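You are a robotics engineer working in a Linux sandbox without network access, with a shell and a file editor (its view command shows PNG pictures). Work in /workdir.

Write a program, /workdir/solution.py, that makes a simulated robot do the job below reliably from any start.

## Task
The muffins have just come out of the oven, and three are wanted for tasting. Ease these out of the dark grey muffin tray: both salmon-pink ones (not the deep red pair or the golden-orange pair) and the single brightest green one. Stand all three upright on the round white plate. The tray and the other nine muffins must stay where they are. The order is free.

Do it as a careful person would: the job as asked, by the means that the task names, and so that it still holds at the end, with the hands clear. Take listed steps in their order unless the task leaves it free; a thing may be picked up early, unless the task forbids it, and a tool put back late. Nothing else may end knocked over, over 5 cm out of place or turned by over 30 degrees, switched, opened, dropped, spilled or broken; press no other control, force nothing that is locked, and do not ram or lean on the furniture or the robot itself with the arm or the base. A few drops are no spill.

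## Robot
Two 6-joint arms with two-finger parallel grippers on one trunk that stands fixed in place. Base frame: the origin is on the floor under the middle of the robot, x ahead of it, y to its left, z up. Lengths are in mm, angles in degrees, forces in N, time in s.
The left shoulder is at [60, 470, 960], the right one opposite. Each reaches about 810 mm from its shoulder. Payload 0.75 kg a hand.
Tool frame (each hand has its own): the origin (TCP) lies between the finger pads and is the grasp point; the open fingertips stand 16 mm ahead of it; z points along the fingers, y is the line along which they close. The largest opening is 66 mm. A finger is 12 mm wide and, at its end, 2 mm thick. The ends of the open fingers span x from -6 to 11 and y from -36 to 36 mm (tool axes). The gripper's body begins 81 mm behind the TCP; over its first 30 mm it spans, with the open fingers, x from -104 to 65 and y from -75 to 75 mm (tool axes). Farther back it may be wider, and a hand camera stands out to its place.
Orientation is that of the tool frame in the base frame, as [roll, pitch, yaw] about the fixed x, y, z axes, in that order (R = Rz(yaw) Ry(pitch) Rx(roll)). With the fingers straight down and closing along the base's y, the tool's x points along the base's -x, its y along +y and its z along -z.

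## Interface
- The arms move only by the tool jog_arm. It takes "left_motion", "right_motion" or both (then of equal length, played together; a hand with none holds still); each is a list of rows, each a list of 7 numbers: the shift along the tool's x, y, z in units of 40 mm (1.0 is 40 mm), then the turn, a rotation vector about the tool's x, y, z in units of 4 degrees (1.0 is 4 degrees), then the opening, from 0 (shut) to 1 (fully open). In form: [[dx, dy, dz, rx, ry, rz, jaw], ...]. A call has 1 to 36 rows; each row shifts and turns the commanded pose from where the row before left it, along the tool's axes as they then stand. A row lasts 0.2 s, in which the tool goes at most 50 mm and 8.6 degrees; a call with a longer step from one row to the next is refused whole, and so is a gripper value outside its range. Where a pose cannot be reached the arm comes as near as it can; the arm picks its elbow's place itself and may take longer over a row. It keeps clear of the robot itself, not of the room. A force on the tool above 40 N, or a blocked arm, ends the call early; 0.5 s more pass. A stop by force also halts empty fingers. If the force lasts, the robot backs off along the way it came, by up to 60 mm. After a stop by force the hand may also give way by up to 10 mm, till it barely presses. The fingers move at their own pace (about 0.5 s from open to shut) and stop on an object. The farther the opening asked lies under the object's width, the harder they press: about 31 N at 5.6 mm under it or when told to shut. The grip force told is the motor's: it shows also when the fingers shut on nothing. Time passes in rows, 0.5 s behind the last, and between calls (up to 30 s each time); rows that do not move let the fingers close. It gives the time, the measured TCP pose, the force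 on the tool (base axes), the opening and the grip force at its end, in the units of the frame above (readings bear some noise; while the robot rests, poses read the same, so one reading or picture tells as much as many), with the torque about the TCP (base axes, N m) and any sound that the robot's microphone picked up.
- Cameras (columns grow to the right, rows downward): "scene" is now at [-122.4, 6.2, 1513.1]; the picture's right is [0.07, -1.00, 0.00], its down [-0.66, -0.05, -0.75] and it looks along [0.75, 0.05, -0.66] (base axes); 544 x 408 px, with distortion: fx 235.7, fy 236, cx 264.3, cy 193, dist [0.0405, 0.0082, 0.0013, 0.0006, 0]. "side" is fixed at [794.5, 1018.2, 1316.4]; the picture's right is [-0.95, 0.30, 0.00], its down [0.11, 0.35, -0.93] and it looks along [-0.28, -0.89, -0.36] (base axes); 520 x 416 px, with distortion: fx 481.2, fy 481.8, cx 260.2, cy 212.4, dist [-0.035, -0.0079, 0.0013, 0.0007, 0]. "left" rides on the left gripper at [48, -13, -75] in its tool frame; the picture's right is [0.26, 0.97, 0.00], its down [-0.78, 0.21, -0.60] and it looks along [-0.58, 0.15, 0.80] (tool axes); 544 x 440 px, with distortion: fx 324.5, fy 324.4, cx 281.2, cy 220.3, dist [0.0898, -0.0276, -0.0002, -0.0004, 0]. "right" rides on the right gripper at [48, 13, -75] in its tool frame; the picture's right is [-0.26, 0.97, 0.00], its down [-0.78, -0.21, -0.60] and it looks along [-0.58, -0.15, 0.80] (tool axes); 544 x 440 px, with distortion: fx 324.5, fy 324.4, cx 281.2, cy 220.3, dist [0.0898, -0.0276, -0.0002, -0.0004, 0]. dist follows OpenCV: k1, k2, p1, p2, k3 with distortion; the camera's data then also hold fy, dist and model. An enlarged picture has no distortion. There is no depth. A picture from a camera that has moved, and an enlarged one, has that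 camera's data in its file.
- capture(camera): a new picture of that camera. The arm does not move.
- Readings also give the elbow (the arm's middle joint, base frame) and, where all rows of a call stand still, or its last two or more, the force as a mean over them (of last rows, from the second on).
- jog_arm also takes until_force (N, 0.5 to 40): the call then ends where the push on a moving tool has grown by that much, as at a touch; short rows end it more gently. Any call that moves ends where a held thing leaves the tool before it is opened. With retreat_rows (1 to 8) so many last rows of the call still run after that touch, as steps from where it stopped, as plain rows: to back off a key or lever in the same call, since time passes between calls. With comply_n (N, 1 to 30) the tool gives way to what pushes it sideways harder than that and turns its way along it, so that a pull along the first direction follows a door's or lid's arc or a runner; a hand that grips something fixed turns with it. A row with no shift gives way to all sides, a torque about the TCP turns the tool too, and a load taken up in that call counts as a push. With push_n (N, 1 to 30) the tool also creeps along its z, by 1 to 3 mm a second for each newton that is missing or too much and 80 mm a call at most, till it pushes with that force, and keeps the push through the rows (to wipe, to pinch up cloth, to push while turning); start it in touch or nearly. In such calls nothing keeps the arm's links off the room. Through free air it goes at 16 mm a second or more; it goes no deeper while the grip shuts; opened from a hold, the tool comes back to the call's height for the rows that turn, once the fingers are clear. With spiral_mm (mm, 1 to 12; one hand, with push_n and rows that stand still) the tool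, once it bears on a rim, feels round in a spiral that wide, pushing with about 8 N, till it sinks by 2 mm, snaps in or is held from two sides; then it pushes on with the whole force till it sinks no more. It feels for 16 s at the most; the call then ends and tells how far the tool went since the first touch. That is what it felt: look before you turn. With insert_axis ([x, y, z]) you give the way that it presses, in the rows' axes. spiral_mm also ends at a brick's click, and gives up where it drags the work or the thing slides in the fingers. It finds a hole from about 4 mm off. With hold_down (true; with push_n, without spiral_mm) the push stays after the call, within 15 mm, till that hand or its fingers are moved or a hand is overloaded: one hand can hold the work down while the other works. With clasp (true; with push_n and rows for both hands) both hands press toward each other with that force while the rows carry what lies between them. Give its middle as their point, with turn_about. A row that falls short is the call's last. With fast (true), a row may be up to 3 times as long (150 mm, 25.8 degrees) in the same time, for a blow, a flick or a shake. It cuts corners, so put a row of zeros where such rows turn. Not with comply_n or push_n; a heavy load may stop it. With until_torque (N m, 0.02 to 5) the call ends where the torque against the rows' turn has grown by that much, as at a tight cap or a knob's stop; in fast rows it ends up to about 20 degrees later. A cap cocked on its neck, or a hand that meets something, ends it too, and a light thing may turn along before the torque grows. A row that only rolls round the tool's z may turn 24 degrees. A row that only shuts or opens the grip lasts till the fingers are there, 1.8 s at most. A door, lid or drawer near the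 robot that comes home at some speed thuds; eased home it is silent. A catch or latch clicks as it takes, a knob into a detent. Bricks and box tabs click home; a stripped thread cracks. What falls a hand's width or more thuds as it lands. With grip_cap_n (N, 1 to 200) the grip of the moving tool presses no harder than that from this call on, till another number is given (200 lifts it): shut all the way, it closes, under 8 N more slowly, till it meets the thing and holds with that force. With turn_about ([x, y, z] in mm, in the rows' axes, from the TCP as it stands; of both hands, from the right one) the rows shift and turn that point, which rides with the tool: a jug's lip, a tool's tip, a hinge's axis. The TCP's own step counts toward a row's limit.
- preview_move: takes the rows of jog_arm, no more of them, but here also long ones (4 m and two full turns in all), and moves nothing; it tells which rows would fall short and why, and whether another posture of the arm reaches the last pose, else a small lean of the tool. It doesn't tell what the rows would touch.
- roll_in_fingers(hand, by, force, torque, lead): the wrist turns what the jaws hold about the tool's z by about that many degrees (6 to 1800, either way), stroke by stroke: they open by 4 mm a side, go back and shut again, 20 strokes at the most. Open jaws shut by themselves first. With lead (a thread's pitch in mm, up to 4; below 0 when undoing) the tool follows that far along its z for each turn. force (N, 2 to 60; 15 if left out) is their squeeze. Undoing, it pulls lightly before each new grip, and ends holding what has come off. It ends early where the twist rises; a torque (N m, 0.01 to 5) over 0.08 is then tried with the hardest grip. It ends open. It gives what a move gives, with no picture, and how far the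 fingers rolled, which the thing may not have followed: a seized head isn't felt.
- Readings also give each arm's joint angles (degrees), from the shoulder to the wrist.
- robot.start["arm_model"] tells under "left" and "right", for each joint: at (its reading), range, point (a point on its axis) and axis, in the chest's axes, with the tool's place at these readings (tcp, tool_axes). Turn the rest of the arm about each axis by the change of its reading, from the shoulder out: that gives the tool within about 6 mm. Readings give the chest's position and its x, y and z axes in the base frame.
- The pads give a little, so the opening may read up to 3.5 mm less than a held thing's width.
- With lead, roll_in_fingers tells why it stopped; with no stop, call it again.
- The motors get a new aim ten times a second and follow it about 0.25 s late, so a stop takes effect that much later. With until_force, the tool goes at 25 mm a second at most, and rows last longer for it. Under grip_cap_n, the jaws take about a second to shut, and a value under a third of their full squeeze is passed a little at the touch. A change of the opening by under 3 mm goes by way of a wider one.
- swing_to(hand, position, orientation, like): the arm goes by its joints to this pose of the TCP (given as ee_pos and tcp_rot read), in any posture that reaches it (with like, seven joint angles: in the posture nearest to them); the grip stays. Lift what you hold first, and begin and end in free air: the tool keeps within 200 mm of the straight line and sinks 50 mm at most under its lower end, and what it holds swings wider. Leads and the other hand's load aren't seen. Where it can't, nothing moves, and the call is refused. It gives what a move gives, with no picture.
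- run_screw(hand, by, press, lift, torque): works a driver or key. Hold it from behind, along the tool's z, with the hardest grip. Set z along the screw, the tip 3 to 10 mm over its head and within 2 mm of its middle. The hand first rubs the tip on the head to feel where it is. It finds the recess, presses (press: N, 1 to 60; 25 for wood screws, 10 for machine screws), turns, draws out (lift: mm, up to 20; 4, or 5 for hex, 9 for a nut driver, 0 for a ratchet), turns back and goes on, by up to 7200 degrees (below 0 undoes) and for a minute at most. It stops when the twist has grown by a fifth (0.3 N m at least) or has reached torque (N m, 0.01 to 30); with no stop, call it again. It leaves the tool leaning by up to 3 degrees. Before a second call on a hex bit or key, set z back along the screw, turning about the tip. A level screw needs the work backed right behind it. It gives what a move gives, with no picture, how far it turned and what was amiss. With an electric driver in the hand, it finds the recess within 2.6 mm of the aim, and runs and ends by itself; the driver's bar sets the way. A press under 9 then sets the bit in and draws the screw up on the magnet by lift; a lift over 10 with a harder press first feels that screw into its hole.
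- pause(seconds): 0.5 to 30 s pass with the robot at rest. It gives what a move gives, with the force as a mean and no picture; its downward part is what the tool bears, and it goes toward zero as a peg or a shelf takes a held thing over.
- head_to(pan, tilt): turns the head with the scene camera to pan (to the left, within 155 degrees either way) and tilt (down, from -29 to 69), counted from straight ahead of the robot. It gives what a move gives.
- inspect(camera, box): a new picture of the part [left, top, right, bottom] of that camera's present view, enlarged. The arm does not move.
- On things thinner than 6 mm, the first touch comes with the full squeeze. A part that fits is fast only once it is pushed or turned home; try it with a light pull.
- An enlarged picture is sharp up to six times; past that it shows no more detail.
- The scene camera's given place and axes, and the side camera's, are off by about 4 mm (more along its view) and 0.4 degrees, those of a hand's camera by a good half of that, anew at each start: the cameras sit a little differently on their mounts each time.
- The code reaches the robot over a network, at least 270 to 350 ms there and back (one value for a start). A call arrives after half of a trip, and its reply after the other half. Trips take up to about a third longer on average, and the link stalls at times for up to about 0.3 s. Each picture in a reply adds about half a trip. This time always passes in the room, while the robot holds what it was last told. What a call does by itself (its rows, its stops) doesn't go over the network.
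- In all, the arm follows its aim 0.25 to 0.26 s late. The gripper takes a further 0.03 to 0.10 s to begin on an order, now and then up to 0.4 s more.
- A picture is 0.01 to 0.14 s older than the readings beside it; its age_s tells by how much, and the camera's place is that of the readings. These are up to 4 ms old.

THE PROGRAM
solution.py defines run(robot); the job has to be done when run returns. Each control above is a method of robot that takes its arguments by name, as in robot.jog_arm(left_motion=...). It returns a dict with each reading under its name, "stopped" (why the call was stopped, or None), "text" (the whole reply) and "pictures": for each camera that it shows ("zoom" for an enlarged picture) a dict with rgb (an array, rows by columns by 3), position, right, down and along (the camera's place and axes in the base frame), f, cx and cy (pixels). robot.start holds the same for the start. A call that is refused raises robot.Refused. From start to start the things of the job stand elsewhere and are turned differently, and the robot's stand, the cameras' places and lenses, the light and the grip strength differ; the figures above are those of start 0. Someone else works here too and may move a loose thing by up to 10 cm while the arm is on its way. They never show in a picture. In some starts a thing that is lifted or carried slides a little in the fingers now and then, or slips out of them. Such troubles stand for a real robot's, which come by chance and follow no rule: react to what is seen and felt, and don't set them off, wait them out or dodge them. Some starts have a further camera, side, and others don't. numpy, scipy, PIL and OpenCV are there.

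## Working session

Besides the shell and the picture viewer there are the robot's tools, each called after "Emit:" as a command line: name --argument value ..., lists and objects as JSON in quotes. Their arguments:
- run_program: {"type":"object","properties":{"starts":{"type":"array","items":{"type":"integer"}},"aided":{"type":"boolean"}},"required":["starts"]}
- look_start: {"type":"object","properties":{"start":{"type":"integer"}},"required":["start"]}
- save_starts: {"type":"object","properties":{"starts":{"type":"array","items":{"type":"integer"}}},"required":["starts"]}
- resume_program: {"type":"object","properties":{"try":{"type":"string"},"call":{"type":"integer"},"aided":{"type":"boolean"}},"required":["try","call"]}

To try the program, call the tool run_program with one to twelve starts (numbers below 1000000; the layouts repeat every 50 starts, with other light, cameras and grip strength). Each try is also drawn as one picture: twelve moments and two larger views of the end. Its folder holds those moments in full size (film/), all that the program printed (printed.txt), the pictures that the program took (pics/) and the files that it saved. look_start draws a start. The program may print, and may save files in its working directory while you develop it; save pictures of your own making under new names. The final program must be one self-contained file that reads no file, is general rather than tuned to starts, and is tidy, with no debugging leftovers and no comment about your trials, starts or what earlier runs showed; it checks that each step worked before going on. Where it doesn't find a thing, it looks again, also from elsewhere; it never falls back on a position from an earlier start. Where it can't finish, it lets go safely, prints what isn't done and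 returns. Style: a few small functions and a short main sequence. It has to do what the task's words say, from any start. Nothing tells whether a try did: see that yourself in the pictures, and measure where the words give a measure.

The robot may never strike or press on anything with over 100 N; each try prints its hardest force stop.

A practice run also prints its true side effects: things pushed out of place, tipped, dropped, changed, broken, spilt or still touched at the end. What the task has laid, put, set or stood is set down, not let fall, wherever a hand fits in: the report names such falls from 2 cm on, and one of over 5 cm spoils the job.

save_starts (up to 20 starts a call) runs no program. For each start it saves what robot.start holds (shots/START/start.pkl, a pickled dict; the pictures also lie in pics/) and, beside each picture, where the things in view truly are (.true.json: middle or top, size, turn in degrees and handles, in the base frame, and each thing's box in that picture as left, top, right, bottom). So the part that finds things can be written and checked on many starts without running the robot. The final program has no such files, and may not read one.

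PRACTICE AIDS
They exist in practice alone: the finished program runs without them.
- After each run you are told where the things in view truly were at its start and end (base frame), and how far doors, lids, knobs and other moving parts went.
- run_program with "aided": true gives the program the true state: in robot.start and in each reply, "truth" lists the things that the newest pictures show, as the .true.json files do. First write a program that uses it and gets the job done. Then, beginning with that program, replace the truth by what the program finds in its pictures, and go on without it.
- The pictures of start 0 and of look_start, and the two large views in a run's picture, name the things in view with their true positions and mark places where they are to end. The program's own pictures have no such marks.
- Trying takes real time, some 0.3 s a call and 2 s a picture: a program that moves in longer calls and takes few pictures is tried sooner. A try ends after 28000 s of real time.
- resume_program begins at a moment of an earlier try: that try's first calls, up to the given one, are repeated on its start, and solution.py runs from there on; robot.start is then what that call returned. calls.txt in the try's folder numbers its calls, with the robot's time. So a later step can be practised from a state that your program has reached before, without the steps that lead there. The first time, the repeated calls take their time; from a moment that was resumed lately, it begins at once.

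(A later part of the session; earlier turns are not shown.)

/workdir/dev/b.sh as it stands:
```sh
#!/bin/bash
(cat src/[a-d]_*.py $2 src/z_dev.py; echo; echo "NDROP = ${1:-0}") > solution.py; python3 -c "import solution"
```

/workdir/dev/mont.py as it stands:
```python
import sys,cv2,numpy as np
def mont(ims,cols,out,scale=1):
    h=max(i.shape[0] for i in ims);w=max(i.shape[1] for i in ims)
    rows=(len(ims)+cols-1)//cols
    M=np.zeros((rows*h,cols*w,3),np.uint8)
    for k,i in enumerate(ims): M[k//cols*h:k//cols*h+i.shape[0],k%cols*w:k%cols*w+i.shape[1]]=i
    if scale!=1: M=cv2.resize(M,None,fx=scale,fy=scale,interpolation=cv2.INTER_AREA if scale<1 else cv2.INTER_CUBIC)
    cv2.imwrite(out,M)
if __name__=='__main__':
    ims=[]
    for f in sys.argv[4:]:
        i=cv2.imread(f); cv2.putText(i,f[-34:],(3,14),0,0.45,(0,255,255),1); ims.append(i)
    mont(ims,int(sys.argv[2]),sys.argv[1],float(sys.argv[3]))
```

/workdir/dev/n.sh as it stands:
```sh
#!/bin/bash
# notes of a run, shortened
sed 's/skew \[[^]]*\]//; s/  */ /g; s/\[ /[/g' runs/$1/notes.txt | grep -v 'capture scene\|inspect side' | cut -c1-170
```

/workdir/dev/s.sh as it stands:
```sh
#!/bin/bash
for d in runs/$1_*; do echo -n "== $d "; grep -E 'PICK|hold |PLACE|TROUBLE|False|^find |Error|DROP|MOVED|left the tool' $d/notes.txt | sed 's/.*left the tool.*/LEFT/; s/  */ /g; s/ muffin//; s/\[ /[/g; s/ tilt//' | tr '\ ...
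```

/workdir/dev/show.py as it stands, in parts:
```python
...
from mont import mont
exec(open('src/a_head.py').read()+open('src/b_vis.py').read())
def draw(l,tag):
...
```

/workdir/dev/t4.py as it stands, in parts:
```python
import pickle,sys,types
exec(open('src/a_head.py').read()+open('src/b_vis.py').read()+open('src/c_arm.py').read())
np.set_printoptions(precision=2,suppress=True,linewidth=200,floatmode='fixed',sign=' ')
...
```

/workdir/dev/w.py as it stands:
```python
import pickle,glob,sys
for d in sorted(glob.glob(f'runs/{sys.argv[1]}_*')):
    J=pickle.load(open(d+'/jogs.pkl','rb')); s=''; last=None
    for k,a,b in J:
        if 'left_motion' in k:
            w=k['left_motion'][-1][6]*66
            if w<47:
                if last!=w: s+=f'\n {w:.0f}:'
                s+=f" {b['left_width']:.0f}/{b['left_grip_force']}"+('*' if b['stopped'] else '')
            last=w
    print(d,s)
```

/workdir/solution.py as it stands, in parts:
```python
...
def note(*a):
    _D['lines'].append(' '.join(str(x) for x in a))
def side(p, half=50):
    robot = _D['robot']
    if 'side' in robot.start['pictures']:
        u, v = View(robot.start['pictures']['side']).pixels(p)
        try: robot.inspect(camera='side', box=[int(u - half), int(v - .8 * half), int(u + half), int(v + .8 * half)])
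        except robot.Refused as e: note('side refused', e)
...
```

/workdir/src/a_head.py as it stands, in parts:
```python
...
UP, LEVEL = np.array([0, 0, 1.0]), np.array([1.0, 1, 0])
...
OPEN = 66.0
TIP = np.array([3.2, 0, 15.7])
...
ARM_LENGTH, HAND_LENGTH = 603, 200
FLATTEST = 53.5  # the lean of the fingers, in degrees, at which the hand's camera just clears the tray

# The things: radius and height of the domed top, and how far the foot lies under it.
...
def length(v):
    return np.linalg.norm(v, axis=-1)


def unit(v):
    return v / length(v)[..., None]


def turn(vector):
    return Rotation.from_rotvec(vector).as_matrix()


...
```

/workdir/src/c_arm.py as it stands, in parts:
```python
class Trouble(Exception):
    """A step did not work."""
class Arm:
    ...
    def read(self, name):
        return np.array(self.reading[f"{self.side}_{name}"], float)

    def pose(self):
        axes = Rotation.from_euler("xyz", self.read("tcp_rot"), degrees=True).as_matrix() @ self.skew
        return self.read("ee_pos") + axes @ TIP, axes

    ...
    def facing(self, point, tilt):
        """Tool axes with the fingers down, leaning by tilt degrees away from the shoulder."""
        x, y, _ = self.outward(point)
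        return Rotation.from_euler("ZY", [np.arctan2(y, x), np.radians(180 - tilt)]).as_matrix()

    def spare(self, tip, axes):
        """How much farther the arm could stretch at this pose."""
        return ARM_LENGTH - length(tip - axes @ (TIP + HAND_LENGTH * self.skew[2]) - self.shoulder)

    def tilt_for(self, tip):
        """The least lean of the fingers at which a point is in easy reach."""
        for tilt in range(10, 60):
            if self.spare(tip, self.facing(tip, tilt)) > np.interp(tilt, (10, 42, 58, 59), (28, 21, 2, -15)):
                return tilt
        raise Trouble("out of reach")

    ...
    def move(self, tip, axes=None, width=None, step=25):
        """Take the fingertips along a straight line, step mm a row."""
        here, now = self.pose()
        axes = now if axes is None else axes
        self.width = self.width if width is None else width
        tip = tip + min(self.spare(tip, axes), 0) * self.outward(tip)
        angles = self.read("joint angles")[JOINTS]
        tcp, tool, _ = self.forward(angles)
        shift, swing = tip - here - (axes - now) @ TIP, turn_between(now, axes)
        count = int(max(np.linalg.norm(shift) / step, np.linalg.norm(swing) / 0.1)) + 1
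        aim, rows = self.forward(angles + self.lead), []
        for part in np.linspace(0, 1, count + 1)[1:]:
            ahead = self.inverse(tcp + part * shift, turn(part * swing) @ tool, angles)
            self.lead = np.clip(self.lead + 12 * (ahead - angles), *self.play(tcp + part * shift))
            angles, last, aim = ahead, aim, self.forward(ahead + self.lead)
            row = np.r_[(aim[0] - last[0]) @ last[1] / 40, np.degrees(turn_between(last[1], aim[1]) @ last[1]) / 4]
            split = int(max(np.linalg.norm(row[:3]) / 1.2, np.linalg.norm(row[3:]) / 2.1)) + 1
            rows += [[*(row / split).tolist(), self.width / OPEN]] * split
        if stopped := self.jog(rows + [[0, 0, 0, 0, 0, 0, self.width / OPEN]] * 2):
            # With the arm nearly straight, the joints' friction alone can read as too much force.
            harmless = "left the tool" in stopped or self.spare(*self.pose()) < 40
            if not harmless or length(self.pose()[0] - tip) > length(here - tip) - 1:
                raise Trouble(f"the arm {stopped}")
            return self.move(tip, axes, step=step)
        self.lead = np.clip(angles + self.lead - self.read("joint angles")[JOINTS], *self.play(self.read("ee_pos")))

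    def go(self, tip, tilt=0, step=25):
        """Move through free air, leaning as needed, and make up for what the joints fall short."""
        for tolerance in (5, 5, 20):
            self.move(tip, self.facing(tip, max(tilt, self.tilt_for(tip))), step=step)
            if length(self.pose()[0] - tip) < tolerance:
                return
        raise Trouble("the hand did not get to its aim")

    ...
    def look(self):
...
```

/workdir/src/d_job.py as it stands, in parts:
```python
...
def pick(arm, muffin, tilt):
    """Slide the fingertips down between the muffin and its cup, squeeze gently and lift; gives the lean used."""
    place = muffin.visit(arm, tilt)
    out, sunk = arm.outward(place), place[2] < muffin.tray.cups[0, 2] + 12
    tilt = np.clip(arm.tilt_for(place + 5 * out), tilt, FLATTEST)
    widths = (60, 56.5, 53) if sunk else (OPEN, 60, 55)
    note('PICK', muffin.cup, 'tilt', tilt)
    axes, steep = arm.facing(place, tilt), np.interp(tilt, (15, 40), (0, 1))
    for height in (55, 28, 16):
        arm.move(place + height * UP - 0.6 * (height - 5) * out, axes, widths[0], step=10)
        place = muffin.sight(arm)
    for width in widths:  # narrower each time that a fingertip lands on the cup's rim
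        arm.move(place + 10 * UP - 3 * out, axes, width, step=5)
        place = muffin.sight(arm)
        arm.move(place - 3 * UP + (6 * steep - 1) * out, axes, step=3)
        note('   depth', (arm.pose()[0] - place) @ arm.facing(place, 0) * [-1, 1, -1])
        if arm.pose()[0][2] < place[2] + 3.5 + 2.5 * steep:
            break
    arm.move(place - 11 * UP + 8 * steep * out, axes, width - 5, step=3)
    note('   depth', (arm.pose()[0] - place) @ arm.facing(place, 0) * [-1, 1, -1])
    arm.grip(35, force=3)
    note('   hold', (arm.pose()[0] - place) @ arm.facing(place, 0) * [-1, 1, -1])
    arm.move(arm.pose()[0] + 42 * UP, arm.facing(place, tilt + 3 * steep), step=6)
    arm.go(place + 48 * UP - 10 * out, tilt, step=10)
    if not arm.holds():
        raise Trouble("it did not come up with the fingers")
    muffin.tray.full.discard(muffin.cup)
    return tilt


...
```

```bash
cd /workdir && for s in 123 73 173 223; do echo == $s; dev/n.sh 023_start$s | grep -m1 -A34 'PICK 5' | grep -v 'casts\|head\|plate\|top good\|1150.0\|inspect\|^tray' | tail -n +7 | head -17| cut -c1-100; done; python3 dev/show.py 4 0.7 023_start123:42..45 023_start173:42..45 023_start73:42..45
```

```text
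== 123
muffin [818.5 589.8 932.5] off [-14.1 2.3 30.0]
 move l [812.0 588.8 948.5] err [-1.7 -0.5 1.8] F [2.9 0.4 3.9] w 60.0 g 0.0 t 188.7 
 [40] capture left 
muffin [820.9 590.7 933.4] off [-10.9 -0.8 16.8]
 move l [818.0 590.3 943.4] err [-10.1 1.8 1.3] F [-8.7 -1.2 -5.4] w 60.0 g 0.1 t 191.1 
 [41] capture left 
 move l [825.9 591.5 930.4] err [-10.3 -2.0 7.7] F [3.5 1.4 7.0] w 59.8 g 0.1 t 194.1 
 depth [-5.5 -0.4 4.7]
 move l [828.8 592.0 922.4] err [-13.2 -2.7 14.1] F [2.1 -0.3 1.1] w 54.3 g 0.0 t 196.6 
 depth [-5.4 -0.6 3.1]
 grip [813.9 590.9 934.4] F [-16.4 -2.2 -0.1] w 40.7 g 2.2 t 199.5 
 hold [-6.9 1.3 0.9]
 [43] capture left 
 move l [813.9 590.9 976.4] err [-2.1 -4.1 -20.5] F [25.4 5.1 -1.6] w 37.7 g 2.5 t 203.4 
 move l [811.0 589.2 981.4] err [-0.0 -0.2 9.0] F [-30.8 -4.4 -3.9] w 35.8 g 2.1 t 207.7 
 move l [811.0 589.2 981.4] err [-0.0 -0.2 9.0] F [-30.8 -4.4 -3.9] w 35.8 g 2.1 t 207.7 
 move l [811.0 589.2 981.4] err [0.0 -0.3 1.2] F [3.8 0.5 5.0] w 35.8 g 1.9 t 209.2 
== 73
muffin [822.5 590.6 933.0] off [-14.7 1.6 17.9]
 move l [816.0 589.6 949.0] err [-8.0 -2.5 -2.5] F [17.5 3.1 -0.1] w 59.9 g 0.1 t 169.7 
 [40] capture left 
muffin [825.2 590.6 932.9] off [-17.5 -0.8 13.6]
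 move l [822.2 590.1 942.9] err [-13.5 -3.1 2.2] F [-13.3 -1.2 -3.6] w 59.9 g 0.1 t 171.6 
 [41] capture left 
 move l [830.1 591.3 929.9] err [-13.5 -2.9 9.4] F [1.4 -0.3 9.9] w 59.9 g 0.0 t 174.5 
 depth [-8.8 -0.8 6.4]
 move l [822.2 590.1 942.9] err [-15.1 -1.1 -4.6] F [-16.8 -1.6 -4.2] w 55.8 g 0.2 t 176.1 
 [42] capture left 
 move l [830.1 591.3 929.9] err [-14.9 -2.0 6.4] F [7.1 2.7 13.5] w 55.9 g 0.1 t 178.7 
 depth [-10.1 0.3 3.4]
 move l [833.1 591.8 921.9] err [-19.1 -3.7 14.4] F [-8.0 -0.3 5.3] w 51.6 g 0.0 t 180.9 
 depth [-11.5 -0.8 3.4]
 grip [814.1 586.9 934.8] F [-8.6 -1.0 5.2] w 41.4 g 2.2 t 183.5 
 hold [-11.5 -1.9 1.9]
 [44] capture left 
== 173
muffin [819.0 590.2 932.9] off [-14.7 2.0 31.4]
 move l [812.5 589.1 948.9] err [-4.4 -2.3 -4.5] F [6.8 1.6 3.3] w 60.1 g 0.0 t 186.7 
 [41] capture left 
 move l [816.0 589.7 942.9] err [-9.1 1.4 -2.7] F [-0.7 -0.2 -5.3] w 60.1 g 0.0 t 188.9 
 [42] capture left 
 move l [823.9 590.9 929.9] err [-9.1 -0.9 8.3] F [2.3 2.6 8.4] w 59.1 g 0.0 t 191.7 
 depth [-4.1 0.5 5.3]
 move l [826.9 591.4 921.9] err [-12.3 -1.1 14.3] F [-16.1 -1.5 13.9] w 55.6 g 0.0 t 194.2 
 depth [-4.3 0.8 3.3]
 grip [816.8 586.0 935.9] F [2.5 -0.1 14.0] w 44.9 g 1.5 t 197.1 
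 hold [-2.8 -3.8 3.0]
 [44] capture left 
 move l [816.8 586.0 977.9] err [-7.3 -0.1 -26.6] F [11.3 2.9 -6.4] w 38.0 g 2.1 t 201.4 
 move l [809.1 588.6 980.9] err [1.8 -0.3 15.9] F [-26.4 -3.4 -2.8] w 35.3 g 0.1 t 205.1 
 move l [809.1 588.6 980.9] err [1.8 -0.3 15.9] F [-26.4 -3.4 -2.8] w 35.3 g 0.1 t 205.1 
 move l [809.1 588.6 980.9] err [0.9 0.3 5.2] F [-14.8 -2.9 -0.6] w 35.3 g 0.1 t 206.9 
 move l [809.1 588.6 980.9] err [0.5 2.0 5.4] F [7.6 1.6 6.2] w 35.3 g 0.0 t 208.4 
== 223
muffin [816.9 589.8 932.6] off [-14.7 1.9 25.5]
 move l [810.3 588.8 948.6] err [-0.2 0.5 0.7] F [5.5 0.4 5.4] w 59.5 g 0.1 t 175.5 
 [40] capture left 
muffin [820.8 590.4 933.3] off [-10.7 0.5 16.0]
 move l [817.8 590.0 943.3] err [-7.0 -2.0 5.4] F [-5.6 -0.6 -5.8] w 59.5 g 0.0 t 177.7 
 [41] capture left 
 move l [825.7 591.2 930.3] err [-8.4 -2.1 6.6] F [11.9 2.2 8.0] w 59.4 g 0.1 t 180.8 
 depth [-3.6 -0.7 3.6]
 move l [828.7 591.7 922.3] err [-15.6 -3.0 13.3] F [-25.8 -4.6 2.6] w 55.2 g 0.1 t 183.1 
 depth [-7.8 -0.5 2.3]
 grip [813.4 589.0 933.8] F [-19.6 -2.5 2.0] w 45.1 g 2.1 t 185.7 
 hold [-7.5 -0.2 0.5]
 [43] capture left 
 move l [813.4 589.0 975.8] err [-2.2 2.0 -17.1] F [24.4 3.3 -3.6] w 35.8 g 2.8 t 189.9 
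 move l [810.9 588.9 981.3] err [-3.5 -0.5 -8.2] F [5.3 1.7 -7.2] w 35.6 g 2.6 t 191.8 
 move l [810.9 588.9 981.3] err [2.1 -1.7 9.7] F [2.7 1.1 4.7] w 35.6 g 2.5 t 193.2 
 move l [810.9 588.9 981.3] err [0.0 -1.8 0.7] F [1.1 -0.3 4.5] w 35.6 g 2.5 t 194.7 
```

View /workdir/dev/m1.png

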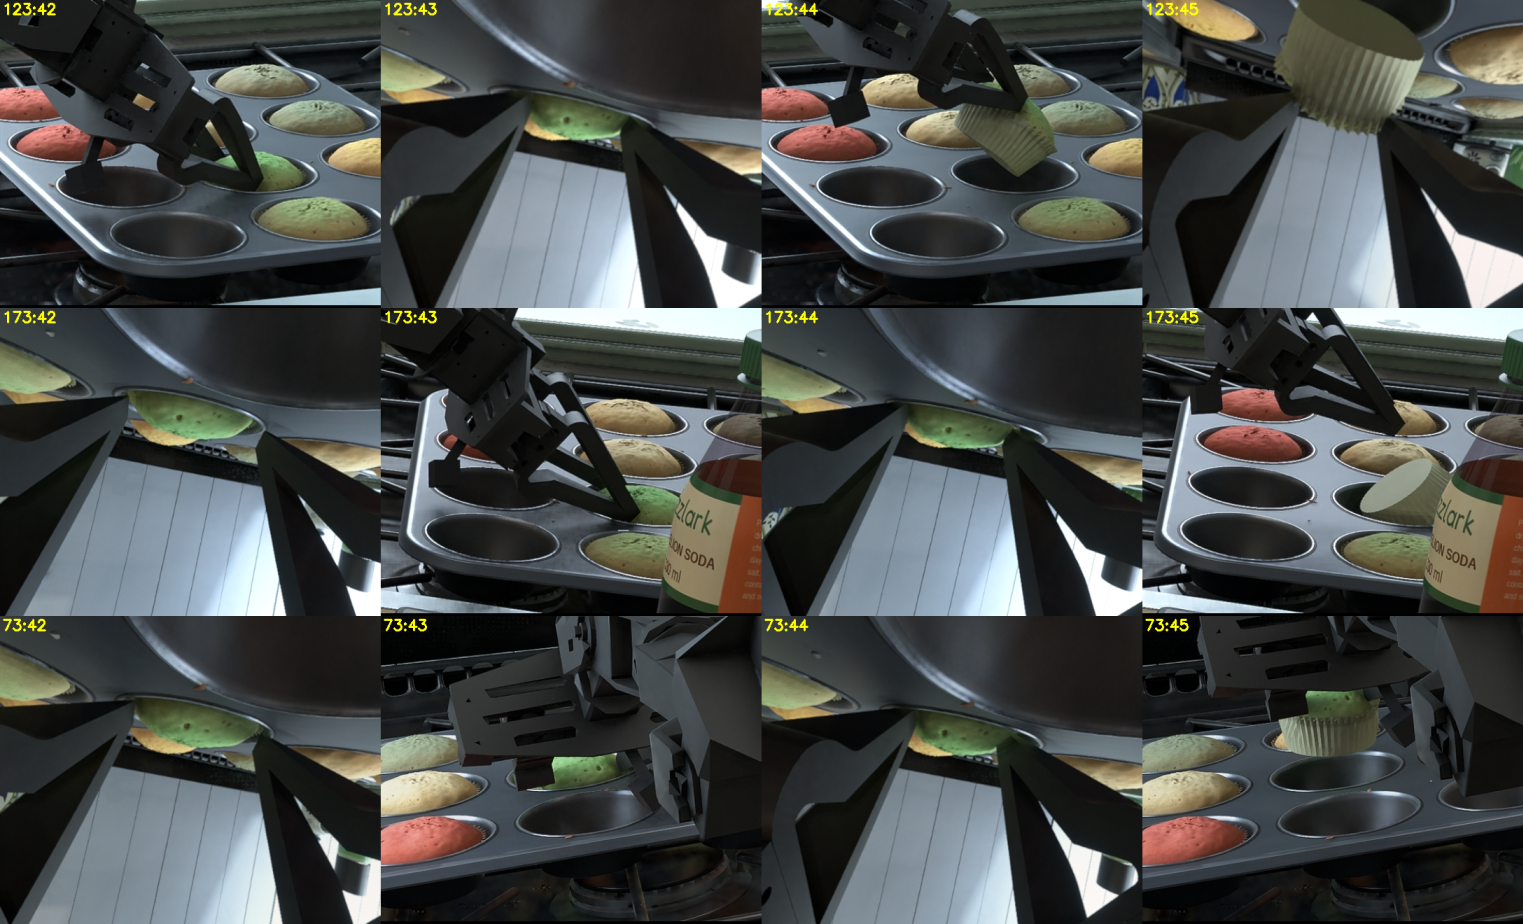

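```bash
cd /workdir && python3 - <<'E'
p='src/d_job.py'; s=open(p).read()
s=s.replace('''    tilt = np.clip(arm.tilt_for(place + 5 * out), tilt, FLATTEST)
    widths = (60, 56.5, 53) if sunk else (OPEN, 60, 55)
''','''    tilt, widths = max(tilt, arm.tilt_for(place + 5 * out)), (60, 56.5, 53) if sunk else (OPEN, 60, 55)
''')
s=s.replace("    arm.move(place - 11 * UP + 8 * steep * out, axes, width - 5, step=3)\n","    depth = np.interp(tilt, (30, 55), (11, 24))\n    arm.move(place - depth * UP + 8 * steep * out, axes, width - 5, step=3)\n")
s=s.replace("arm.move(arm.pose()[0] + 42 * UP,","arm.move(arm.pose()[0] + (25 + 1.5 * depth) * UP,")
open(p,'w').write(s)
p='src/c_arm.py'; s=open(p).read()
s=s.replace("range(10, 60)","range(10, 59)").replace("(10, 42, 58, 59), (28, 21, 2, -15)","(10, 42, 57, 58), (28, 21, 3, -15)")
open(p,'w').write(s)
p='src/a_head.py'; s=open(p).read()
s=s.replace("FLATTEST = 53.5  # the lean of the fingers, in degrees, at which the hand's camera just clears the tray\n","")
open(p,'w').write(s)
E
cat > dev/pics.sh <<'E'
sed -i "s/^    note('   hold', .*/&; side(place + [-45, 0, 25], 45); arm.look()/; s/^    arm.go(place + 48 \* UP.*/&; side(place + [-45, 0, 25], 45); arm.look()/" solution.py
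E
dev/b.sh 0; bash dev/pics.sh
```

```text
(no output)
```

Emit:
run_program --starts '[123,73,173,223]' --aided true

```text
start 123: the program ran to its end; ended at 247 s after 136 calls; force stops 0; side effects: none; picture: runs/024_start123/film.png
truly, at the start (base frame, mm): pink muffin middle [730.0, 505.0, 930.0]; plate top [576.0, 15.0, 946.0], turned -72.0 degrees; pink muffin middle [728.0, 587.0, 932.0]; bright green muffin middle [811.0, 590.0, 932.0]; side plate middle [576.0, 15.0, 950.0], turned -72.0 degrees
truly, at the end (base frame, mm): pink muffin middle [558.0, -28.0, 963.0]; plate top [576.0, 15.0, 946.0], turned -72.0 degrees; pink muffin middle [616.0, 18.0, 964.0]; bright green muffin middle [541.0, 42.0, 965.0]
truly, parts that move: cooker front right knob turns from 0 (shut) to 160 (open) degrees: 0 at the start, 0 to 0 on the way, 0 at the end; cooker back right knob turns from 0 (shut) to 160 (open) degrees: 0 at the start, 0 to 0 on the way, 0 at the end; top drawer slides from 0 (shut) to 615 (open) mm: 0 at the start, 0 to 0 on the way, 0 at the end; second drawer slides from 0 (shut) to 615 (open) mm: 0 at the start, 0 to 0 on the way, 0 at the end; cooker oven dial turns from 0 (shut) to 260 (open) degrees: 0 at the start, 0 to 0 on the way, 0 at the end

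start 73: the program ran to its end; ended at 194 s after 113 calls; force stops 0; side effects: none; picture: runs/024_start73/film.png
truly, at the start (base frame, mm): pink muffin middle [730.0, 505.0, 930.0]; plate top [576.0, 15.0, 946.0], turned -72.0 degrees; pink muffin middle [728.0, 587.0, 932.0]; bright green muffin middle [811.0, 590.0, 932.0]; side plate middle [576.0, 15.0, 950.0], turned -72.0 degrees
truly, at the end (base frame, mm): pink muffin middle [558.0, -27.0, 963.0]; plate top [576.0, 15.0, 946.0], turned -72.0 degrees; pink muffin middle [616.0, 15.0, 964.0]; bright green muffin middle [805.0, 586.0, 940.0]; muffin tin middle [811.0, 632.0, 925.0], turned -87.0 degrees; pale green muffin middle [816.0, 507.0, 932.0]; yellow muffin middle [808.0, 674.0, 932.0]; large burner cap middle [740.0, 557.0, 901.0], turned -90.0 degrees; pan support middle [855.0, 564.0, 895.0], turned -90.0 degrees; large burner crown middle [740.0, 557.0, 892.0], turned -90.0 degrees; orange muffin middle [895.0, 594.0, 932.0]; red muffin middle [725.0, 670.0, 932.0]; orange muffin middle [899.0, 511.0, 932.0]; olive green muffin middle [891.0, 677.0, 932.0]; yellow muffin middle [804.0, 757.0, 932.0]; red muffin middle [721.0, 754.0, 931.0]
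truly, parts that move: cooker front right knob turns from 0 (shut) to 160 (open) degrees: 0 at the start, 0 to 0 on the way, 0 at the end; cooker back right knob turns from 0 (shut) to 160 (open) degrees: 0 at the start, 0 to 0 on the way, 0 at the end; top drawer slides from 0 (shut) to 615 (open) mm: 0 at the start, 0 to 0 on the way, 0 at the end; second drawer slides from 0 (shut) to 615 (open) mm: 0 at the start, 0 to 0 on the way, 0 at the end; cooker oven dial turns from 0 (shut) to 260 (open) degrees: 0 at the start, 0 to 0 on the way, 0 at the end
Trouble with the green muffin: it did not come up with the fingers.
Stopped: the arm stopped in row 1 (left hand): the held thing left the tool; the commanded pose is now the measured one.
Not done: the green muffin does not stand upright on the plate.

start 173: the program ran to its end; ended at 397 s after 201 calls; force stops 0; side effects: none; picture: runs/024_start173/film.png
truly, at the start (base frame, mm): pink muffin middle [730.0, 505.0, 930.0]; plate top [576.0, 15.0, 946.0], turned -72.0 degrees; pink muffin middle [728.0, 587.0, 932.0]; bright green muffin middle [811.0, 590.0, 932.0]; side plate middle [576.0, 15.0, 950.0], turned -72.0 degrees
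truly, at the end (base frame, mm): pink muffin middle [562.0, -23.0, 963.0]; plate top [576.0, 15.0, 946.0], turned -72.0 degrees; pink muffin middle [611.0, 33.0, 964.0]; bright green muffin middle [736.0, 503.0, 940.0]
truly, parts that move: cooker front right knob turns from 0 (shut) to 160 (open) degrees: 0 at the start, 0 to 0 on the way, 0 at the end; cooker back right knob turns from 0 (shut) to 160 (open) degrees: 0 at the start, 0 to 0 on the way, 0 at the end; top drawer slides from 0 (shut) to 615 (open) mm: 0 at the start, 0 to 0 on the way, 0 at the end; second drawer slides from 0 (shut) to 615 (open) mm: 0 at the start, 0 to 0 on the way, 0 at the end
Trouble with the green muffin: it slipped out of the fingers.
Trouble with the green muffin: the hand camera does not find its top.
Trouble with the green muffin: the hand camera does not find its top.
Trouble with the green muffin: the hand camera does not find its top.
Not done: the green muffin does not stand upright on the plate.

start 223: the program ran to its end; ended at 239 s after 137 calls; force stops 0; side effects: none; picture: runs/024_start223/film.png
truly, at the start (base frame, mm): pink muffin middle [730.0, 505.0, 930.0]; plate top [576.0, 15.0, 946.0], turned -72.0 degrees; pink muffin middle [728.0, 587.0, 932.0]; bright green muffin middle [811.0, 590.0, 932.0]; side plate middle [576.0, 15.0, 950.0], turned -72.0 degrees
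truly, at the end (base frame, mm): pink muffin middle [558.0, -25.0, 963.0]; plate top [576.0, 15.0, 946.0], turned -72.0 degrees; pink muffin middle [616.0, 17.0, 964.0]; bright green muffin middle [541.0, 44.0, 965.0]
truly, parts that move: cooker front right knob turns from 0 (shut) to 160 (open) degrees: 0 at the start, 0 to 0 on the way, 0 at the end; cooker back right knob turns from 0 (shut) to 160 (open) degrees: 0 at the start, 0 to 0 on the way, 0 at the end; top drawer slides from 0 (shut) to 615 (open) mm: 0 at the start, 0 to 0 on the way, 0 at the end; second drawer slides from 0 (shut) to 615 (open) mm: 0 at the start, 0 to 0 on the way, 0 at the end; cooker oven dial turns from 0 (shut) to 260 (open) degrees: 0 at the start, 0 to 0 on the way, 0 at the end
```

```bash
cd /workdir && dev/s.sh 024 | cut -c1-200; for s in 123 73 173 223; do echo == $s; dev/n.sh 024_start$s | grep -m1 -A50 'PICK 5' | grep -m1 -A11 'depth'| cut -c1-100; done
```

```text
== runs/024_start123 PICK 0 36; hold [9.5 -0.6 -5.8];PLACE 45;PICK 1 38; hold [13.4 -0.2 -7.2];PLACE 48;PICK 5 58; hold [7.7 2.6 1.1];PLACE 58;29 1.0;20 1.0;32 1.0;
== runs/024_start173 PICK 0 36; hold [8.8 -0.6 -6.1];PLACE 45;PICK 1 39; hold [12.6 0.3 -5.4];PLACE 46;PICK 5 58; hold [13.0 -0.7 5.9];PLACE 58;TROUBLE it slipped out of the fingers;on plate the green
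== runs/024_start223 PICK 0 36; hold [10.4 0.5 -6.7];PLACE 45;PICK 1 39; hold [11.3 -1.2 -5.9];PLACE 48;PICK 5 58; hold [9.7 -0.5 4.8];PLACE 58;29 1.0;26 1.0;31 1.0;
== runs/024_start73 PICK 0 36; hold [9.4 -0.9 -6.3];PLACE 45;PICK 1 38; hold [9.7 -0.2 -6.6];PLACE 48;PICK 5 58; hold [8.5 0.7 3.8];TROUBLE it did not come up with the fingers;LEFT;30 1.0;26 1.0;29 1.
== 123
 depth [10.0 0.2 4.4]
 move l [826.0 591.2 908.2] err [-0.8 1.1 26.2] F [-3.9 2.5 27.0] w 55.0 g 0.1 t 194.6 
 depth [7.4 1.2 2.2]
 grip [825.3 593.7 933.3] F [-9.0 0.9 23.8] w 44.1 g 3.1 t 197.8 
 hold [7.7 2.6 1.1]
 [43] capture left 
 move l [825.3 593.7 994.3] err [-6.7 -2.5 -56.6] F [4.7 1.0 -5.9] w 44.0 g 2.1 t 202.4 
 move l [808.2 588.4 980.2] err [-2.0 -2.7 -4.7] F [-2.2 0.5 -8.1] w 43.2 g 2.3 t 204.8 
 move l [808.2 588.4 980.2] err [1.2 0.9 6.0] F [-26.1 -5.2 -3.6] w 43.2 g 2.2 t 206.3 
 move l [808.2 588.4 980.2] err [-0.3 -1.0 1.0] F [21.9 4.1 -2.9] w 43.2 g 1.3 t 207.9 
 [45] capture left 
 move l [722.1 501.4 986.1] err [-1.1 -2.1 1.3] F [22.5 1.7 -1.0] w 43.2 g 1.7 t 211.3 
== 73
 depth [8.4 1.3 3.8]
 move l [825.8 591.1 908.0] err [0.1 0.7 27.8] F [0.4 0.7 27.1] w 55.1 g 0.6 t 181.9 
 depth [8.2 0.6 3.8]
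 grip [826.2 591.9 935.8] F [-10.8 -1.6 26.4] w 40.2 g 3.0 t 185.1 
 hold [8.5 0.7 3.8]
 [43] capture left 
 move l [826.2 591.9 996.8] err [-7.5 -3.5 -46.4] F [21.1 2.0 -3.8] w 39.7 g 2.1 t 189.4 
 move l [808.0 588.4 980.0] err [-1.8 -0.9 1.6] F [14.6 2.6 -1.0] w 33.0 g 0.1 t 192.0 
 [45] capture left 
TROUBLE it did not come up with the fingers
 move l [786.4 584.4 1011.6] err [20.1 3.3 -29.3] F [11.4 1.8 3.4] w 35.0 g 0.1 t 193.9 stopped in r
== 173
 depth [4.5 -0.2 4.5]
 move l [826.6 591.8 908.5] err [5.3 -0.1 29.6] F [7.5 1.8 15.1] w 55.1 g 0.8 t 198.0 
 depth [13.2 -0.9 5.6]
 grip [831.7 591.9 938.5] F [-7.2 -1.4 12.6] w 42.7 g 2.0 t 200.9 
 hold [13.0 -0.7 5.9]
 [44] capture left 
 move l [831.7 591.9 999.5] err [-14.0 -4.9 -31.0] F [15.4 2.1 -4.2] w 35.4 g 2.0 t 206.2 
 move l [808.8 589.0 980.5] err [1.5 0.8 19.5] F [-1.4 -0.5 4.1] w 35.3 g 1.1 t 210.1 
 move l [808.8 589.0 980.5] err [1.5 0.8 19.5] F [-1.4 -0.5 4.1] w 35.3 g 1.1 t 210.1 
 move l [808.8 589.0 980.5] err [0.4 1.1 -3.0] F [-32.0 -4.8 -4.8] w 35.3 g 1.5 t 211.8 
 [46] capture left 
 move l [722.8 502.0 986.2] err [1.7 1.4 1.7] F [1.9 0.9 6.3] w 34.7 g 0.0 t 217.0 
== 223
 depth [6.3 -0.6 -4.1]
 move l [826.9 591.6 908.2] err [1.5 -0.3 28.3] F [-18.0 -3.9 14.8] w 54.9 g 0.7 t 186.8 
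 depth [9.4 -0.5 4.3]
 grip [828.6 591.5 937.0] F [-11.7 -3.2 14.8] w 43.6 g 2.4 t 189.4 
 hold [9.7 -0.5 4.8]
 [43] capture left 
 move l [828.6 591.5 998.0] err [-10.8 -2.5 -39.1] F [16.1 3.3 -4.7] w 39.9 g 2.5 t 193.9 
 move l [809.1 588.9 980.2] err [-1.2 -0.7 -11.2] F [10.7 0.6 -6.2] w 39.9 g 1.9 t 195.8 
 move l [809.1 588.9 980.2] err [0.3 -0.1 6.6] F [20.9 3.0 -2.5] w 40.0 g 1.7 t 197.6 
 move l [809.1 588.9 980.2] err [-2.6 0.4 -8.4] F [7.7 1.0 4.5] w 40.0 g 1.6 t 199.0 
 [45] capture left 
 move l [723.9 502.5 985.4] err [0.7 0.1 4.7] F [23.0 2.1 -1.1] w 40.0 g 2.5 t 202.3 
```

```bash
cd /workdir && python3 dev/show.py 3 0.9 024_start123:42..42 024_start173:43..43 024_start223:42..42
```

```text
(no output)
```

View /workdir/dev/m1.png

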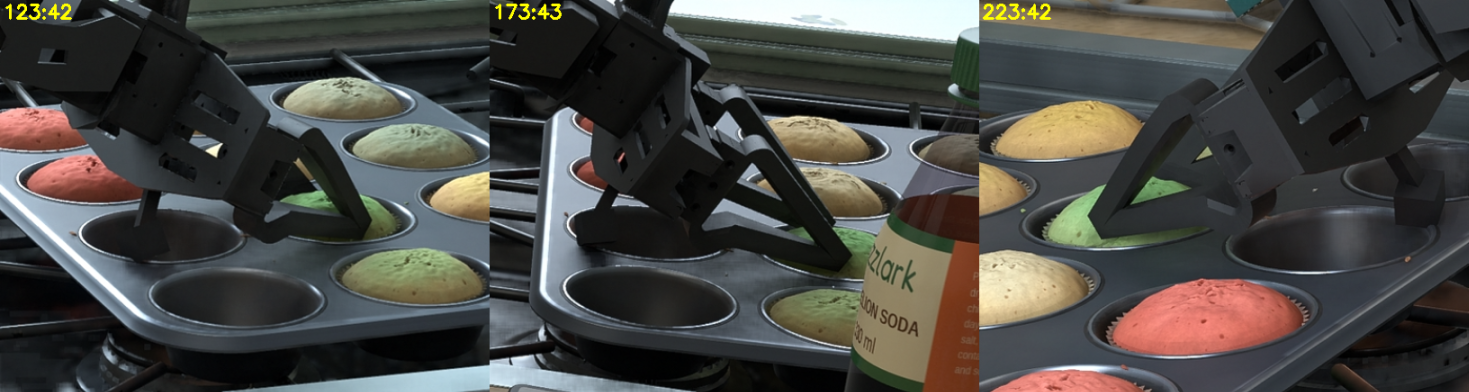

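```bash
cd /workdir && python3 - <<'E'
p='src/d_job.py'; s=open(p).read()
s=s.replace("(30, 55), (11, 24)","(30, 55), (11, 16)")
s=s.replace('''    arm.move(arm.pose()[0] + (25 + 1.5 * depth) * UP, arm.facing(place, tilt + 3 * steep), step=6)
''','''    tip, axes = arm.pose()
    arm.move(tip + (25 + 1.5 * depth) * UP, turn(0.07 * steep * np.cross(out, UP)) @ axes, step=6)
''')
s=s.replace('''    for height in (55, 28, 16):
''','''    if tilt > 50:  # the hand's camera now hangs as low as the fingertips: swing it toward the nearest cup
        camera = axes @ (arm.camera - TIP)
        cup = min(muffin.tray.cups - place, key=lambda cup: length(cup - camera))
        axes = turn(0.55 * np.cross(unit(camera), unit(cup)) * UP) @ axes
    for height in (55, 28, 16):
''')
open(p,'w').write(s)
p='src/c_arm.py'; s=open(p).read()
old=s[s.index("            harmless = "):s.index("                raise Trouble(f\"the arm {stopped}\")")]
s=s.replace(old,'''            friction = self.spare(*self.pose()) < 40 and length(self.pose()[0] - tip) < length(here - tip) - 1
            if not friction and "left the tool" not in stopped:
''')
open(p,'w').write(s)
E
dev/b.sh 0; bash dev/pics.sh
```

```text
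(no output)
```

Emit:
run_program --starts '[123,73,173,223]' --aided true

```text
start 123: the program ran to its end; ended at 257 s after 142 calls; force stops 0; side effects: none; picture: runs/025_start123/film.png
truly, at the start (base frame, mm): pink muffin middle [730.0, 505.0, 930.0]; plate top [576.0, 15.0, 946.0], turned -72.0 degrees; pink muffin middle [728.0, 587.0, 932.0]; bright green muffin middle [811.0, 590.0, 932.0]; side plate middle [576.0, 15.0, 950.0], turned -72.0 degrees
truly, at the end (base frame, mm): pink muffin middle [563.0, -25.0, 963.0]; plate top [576.0, 15.0, 946.0], turned -72.0 degrees; pink muffin middle [613.0, 30.0, 964.0]; bright green muffin middle [543.0, 44.0, 965.0]
truly, parts that move: cooker front right knob turns from 0 (shut) to 160 (open) degrees: 0 at the start, 0 to 0 on the way, 0 at the end; cooker back right knob turns from 0 (shut) to 160 (open) degrees: 0 at the start, 0 to 0 on the way, 0 at the end; top drawer slides from 0 (shut) to 615 (open) mm: 0 at the start, 0 to 0 on the way, 0 at the end; second drawer slides from 0 (shut) to 615 (open) mm: 0 at the start, 0 to 0 on the way, 0 at the end; cooker oven dial turns from 0 (shut) to 260 (open) degrees: 0 at the start, 0 to 0 on the way, 0 at the end

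start 73: the program ran to its end; ended at 228 s after 133 calls; force stops 0; side effects: none; picture: runs/025_start73/film.png
truly, at the start (base frame, mm): pink muffin middle [730.0, 505.0, 930.0]; plate top [576.0, 15.0, 946.0], turned -72.0 degrees; pink muffin middle [728.0, 587.0, 932.0]; bright green muffin middle [811.0, 590.0, 932.0]; side plate middle [576.0, 15.0, 950.0], turned -72.0 degrees
truly, at the end (base frame, mm): pink muffin middle [556.0, -27.0, 963.0]; plate top [576.0, 15.0, 946.0], turned -72.0 degrees; pink muffin middle [615.0, 16.0, 964.0]; bright green muffin middle [536.0, 46.0, 965.0]
truly, parts that move: cooker front right knob turns from 0 (shut) to 160 (open) degrees: 0 at the start, 0 to 0 on the way, 0 at the end; cooker back right knob turns from 0 (shut) to 160 (open) degrees: 0 at the start, 0 to 0 on the way, 0 at the end; top drawer slides from 0 (shut) to 615 (open) mm: 0 at the start, 0 to 0 on the way, 0 at the end; second drawer slides from 0 (shut) to 615 (open) mm: 0 at the start, 0 to 0 on the way, 0 at the end; cooker oven dial turns from 0 (shut) to 260 (open) degrees: 0 at the start, 0 to 0 on the way, 0 at the end

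start 173: the program ran to its end; ended at 253 s after 139 calls; force stops 0; side effects: none; picture: runs/025_start173/film.png
truly, at the start (base frame, mm): pink muffin middle [730.0, 505.0, 930.0]; plate top [576.0, 15.0, 946.0], turned -72.0 degrees; pink muffin middle [728.0, 587.0, 932.0]; bright green muffin middle [811.0, 590.0, 932.0]; side plate middle [576.0, 15.0, 950.0], turned -72.0 degrees
truly, at the end (base frame, mm): pink muffin middle [556.0, -26.0, 963.0]; plate top [576.0, 15.0, 946.0], turned -72.0 degrees; pink muffin middle [614.0, 17.0, 964.0]; bright green muffin middle [542.0, 41.0, 965.0]
truly, parts that move: cooker front right knob turns from 0 (shut) to 160 (open) degrees: 0 at the start, 0 to 0 on the way, 0 at the end; cooker back right knob turns from 0 (shut) to 160 (open) degrees: 0 at the start, 0 to 0 on the way, 0 at the end; top drawer slides from 0 (shut) to 615 (open) mm: 0 at the start, 0 to 0 on the way, 0 at the end; second drawer slides from 0 (shut) to 615 (open) mm: 0 at the start, 0 to 0 on the way, 0 at the end

start 223: the program ran to its end; ended at 236 s after 135 calls; force stops 0; side effects: none; picture: runs/025_start223/film.png
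truly, at the start (base frame, mm): pink muffin middle [730.0, 505.0, 930.0]; plate top [576.0, 15.0, 946.0], turned -72.0 degrees; pink muffin middle [728.0, 587.0, 932.0]; bright green muffin middle [811.0, 590.0, 932.0]; side plate middle [576.0, 15.0, 950.0], turned -72.0 degrees
truly, at the end (base frame, mm): pink muffin middle [563.0, -22.0, 963.0]; plate top [576.0, 15.0, 946.0], turned -72.0 degrees; pink muffin middle [612.0, 33.0, 964.0]; bright green muffin middle [541.0, 45.0, 965.0]
truly, parts that move: cooker front right knob turns from 0 (shut) to 160 (open) degrees: 0 at the start, 0 to 0 on the way, 0 at the end; cooker back right knob turns from 0 (shut) to 160 (open) degrees: 0 at the start, 0 to 0 on the way, 0 at the end; top drawer slides from 0 (shut) to 615 (open) mm: 0 at the start, 0 to 0 on the way, 0 at the end; second drawer slides from 0 (shut) to 615 (open) mm: 0 at the start, 0 to 0 on the way, 0 at the end; cooker oven dial turns from 0 (shut) to 260 (open) degrees: 0 at the start, 0 to 0 on the way, 0 at the end
```

```bash
cd /workdir && dev/s.sh 025 | cut -c1-200; for s in 123 73 173 223; do echo == $s; dev/n.sh 025_start$s | grep -m1 -A50 'PICK 5' | grep -m1 -A8 'depth'| cut -c1-100; done; python3 dev/w.py 025
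```

```text
== runs/025_start123 PICK 0 36; hold [10.3 -0.3 -6.6];PLACE 45;PICK 1 38; hold [9.8 -0.2 -6.1];PLACE 46;PICK 5 58; hold [7.4 0.0 0.3];PLACE 58;34 1.0;24 1.0;31 1.0;
== runs/025_start173 PICK 0 36; hold [10.8 0.5 -6.8];PLACE 45;PICK 1 38; hold [10.0 -0.5 -7.3];PLACE 48;PICK 5 58; hold [11.1 -1.1 2.5];PLACE 58;33 1.0;29 1.0;31 1.0;
== runs/025_start223 PICK 0 36; hold [9.2 0.1 -5.8];PLACE 45;PICK 1 38; hold [10.7 1.0 -6.0];PLACE 45;PICK 5 58; hold [5.6 -1.4 2.6];PLACE 58;32 1.0;26 1.0;32 1.0;
== runs/025_start73 PICK 0 36; hold [10.4 -0.7 -7.9];PLACE 45;PICK 1 38; hold [9.5 0.1 -5.1];PLACE 48;PICK 5 58; hold [7.9 -0.2 1.3];PLACE 58;29 1.0;27 1.0;26 1.0;
== 123
 depth [7.7 1.1 8.5]
 move l [816.6 587.0 942.6] err [-2.2 -2.1 1.8] F [-21.8 -6.5 -2.5] w 56.1 g 0.1 t 196.9 
 [42] capture left 
 move l [824.5 588.3 929.6] err [0.4 -1.0 5.1] F [7.3 2.1 13.5] w 55.9 g 0.2 t 200.0 
 depth [5.3 -1.1 2.1]
 move l [827.4 588.7 916.6] err [-0.5 -0.3 16.6] F [-7.9 -1.3 14.2] w 48.8 g 0.1 t 203.3 
 depth [7.5 -0.2 0.6]
 grip [826.8 588.7 932.9] F [-5.8 -2.4 14.3] w 47.2 g 4.8 t 205.5 
 hold [7.4 0.0 0.3]
== 73
 depth [7.2 -0.9 -12.2]
 move l [825.8 587.8 916.4] err [-0.5 -0.0 20.8] F [-24.1 -7.0 6.1] w 55.0 g 0.2 t 179.8 
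 depth [7.5 0.1 4.8]
 grip [825.7 587.5 933.7] F [-20.1 -5.6 5.2] w 47.9 g 2.5 t 182.6 
 hold [7.9 -0.2 1.3]
 [43] capture left 
 move l [825.7 587.5 982.7] err [-2.0 2.6 -24.8] F [18.4 3.0 -5.3] w 44.5 g 1.7 t 186.6 
 move l [808.0 585.1 980.4] err [0.9 -0.6 -3.6] F [27.1 4.6 -1.7] w 44.4 g 1.6 t 188.4 
 [45] capture left 
== 173
 depth [8.3 -0.1 4.4]
 move l [823.2 588.7 916.1] err [1.4 0.1 19.4] F [-14.6 -2.1 25.0] w 55.0 g 0.7 t 198.2 
 depth [9.4 -0.1 3.4]
 grip [826.3 588.1 934.5] F [2.2 2.2 23.5] w 49.2 g 3.1 t 200.8 
 hold [11.1 -1.1 2.5]
 [43] capture left 
 move l [826.3 588.1 983.5] err [-1.9 -0.8 -47.3] F [-0.2 -0.2 -4.5] w 42.1 g 2.3 t 205.0 
 move l [805.4 585.9 980.1] err [-0.3 -1.6 -10.8] F [11.2 2.8 -6.3] w 38.3 g 1.8 t 207.4 
 move l [805.4 585.9 980.1] err [0.5 1.8 5.4] F [14.3 1.8 -4.2] w 38.3 g 2.4 t 209.2 
== 223
 depth [8.9 -0.6 -1.9]
 move l [826.2 590.0 916.1] err [-2.3 -1.5 19.1] F [-22.8 -6.3 10.0] w 55.1 g 0.1 t 186.8 
 depth [5.5 -1.1 3.1]
 grip [824.1 588.2 934.6] F [-18.4 -4.7 8.9] w 52.5 g 2.7 t 188.9 
 hold [5.6 -1.4 2.6]
 [43] capture left 
 move l [824.1 588.2 983.6] err [0.1 1.7 -33.4] F [19.6 4.0 -5.3] w 45.3 g 1.8 t 192.9 
 move l [808.5 587.2 980.1] err [-0.5 -1.5 1.6] F [36.4 6.6 0.4] w 40.2 g 2.8 t 195.7 
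 [45] capture left 
runs/025_start123 
 35: 44/2.7 44/2.5 44/2.2 44/2.2 44/2.3 44/1.9 44/2.8
 35: 48/2.9 44/2.1 44/2.3 44/2.8 44/2.1 44/2.8 44/2.1 44/2.3
 35: 47/4.8 42/3.0 42/2.2 42/1.8 42/2.5 42/1.8 42/1.4 42/1.9 42/1.9
runs/025_start173 
 35: 43/2.5 43/1.7 43/2.0 43/1.6 43/1.9 43/1.9 43/2.9
 35: 47/2.8 46/2.2 46/2.2 46/1.6 46/1.9 46/2.5 46/2.1 46/1.8 46/2.4 46/2.0
 35: 49/3.1 42/2.3 38/1.8 38/2.4 38/1.4 38/2.0 38/1.6 38/1.8 38/2.4
runs/025_start223 
 35: 43/2.9 43/2.2 43/2.6 43/2.0 43/2.2 43/2.0 43/2.1 43/2.6
 35: 47/3.1 46/1.8 46/1.8 46/1.8 46/2.2 46/2.1 47/2.5
 35: 52/2.7 45/1.8 40/2.8 40/2.3 40/2.5 40/2.4 40/2.7
runs/025_start73 
 35: 42/2.8 42/2.8 42/2.2 42/2.3 42/2.7 42/2.5 42/2.9
 35: 50/1.6 47/1.8 47/1.7 47/1.9 47/1.5 47/1.8 47/2.6
 35: 48/2.5 44/1.7 44/1.6 44/1.5 44/1.8 44/1.3 44/2.6
```

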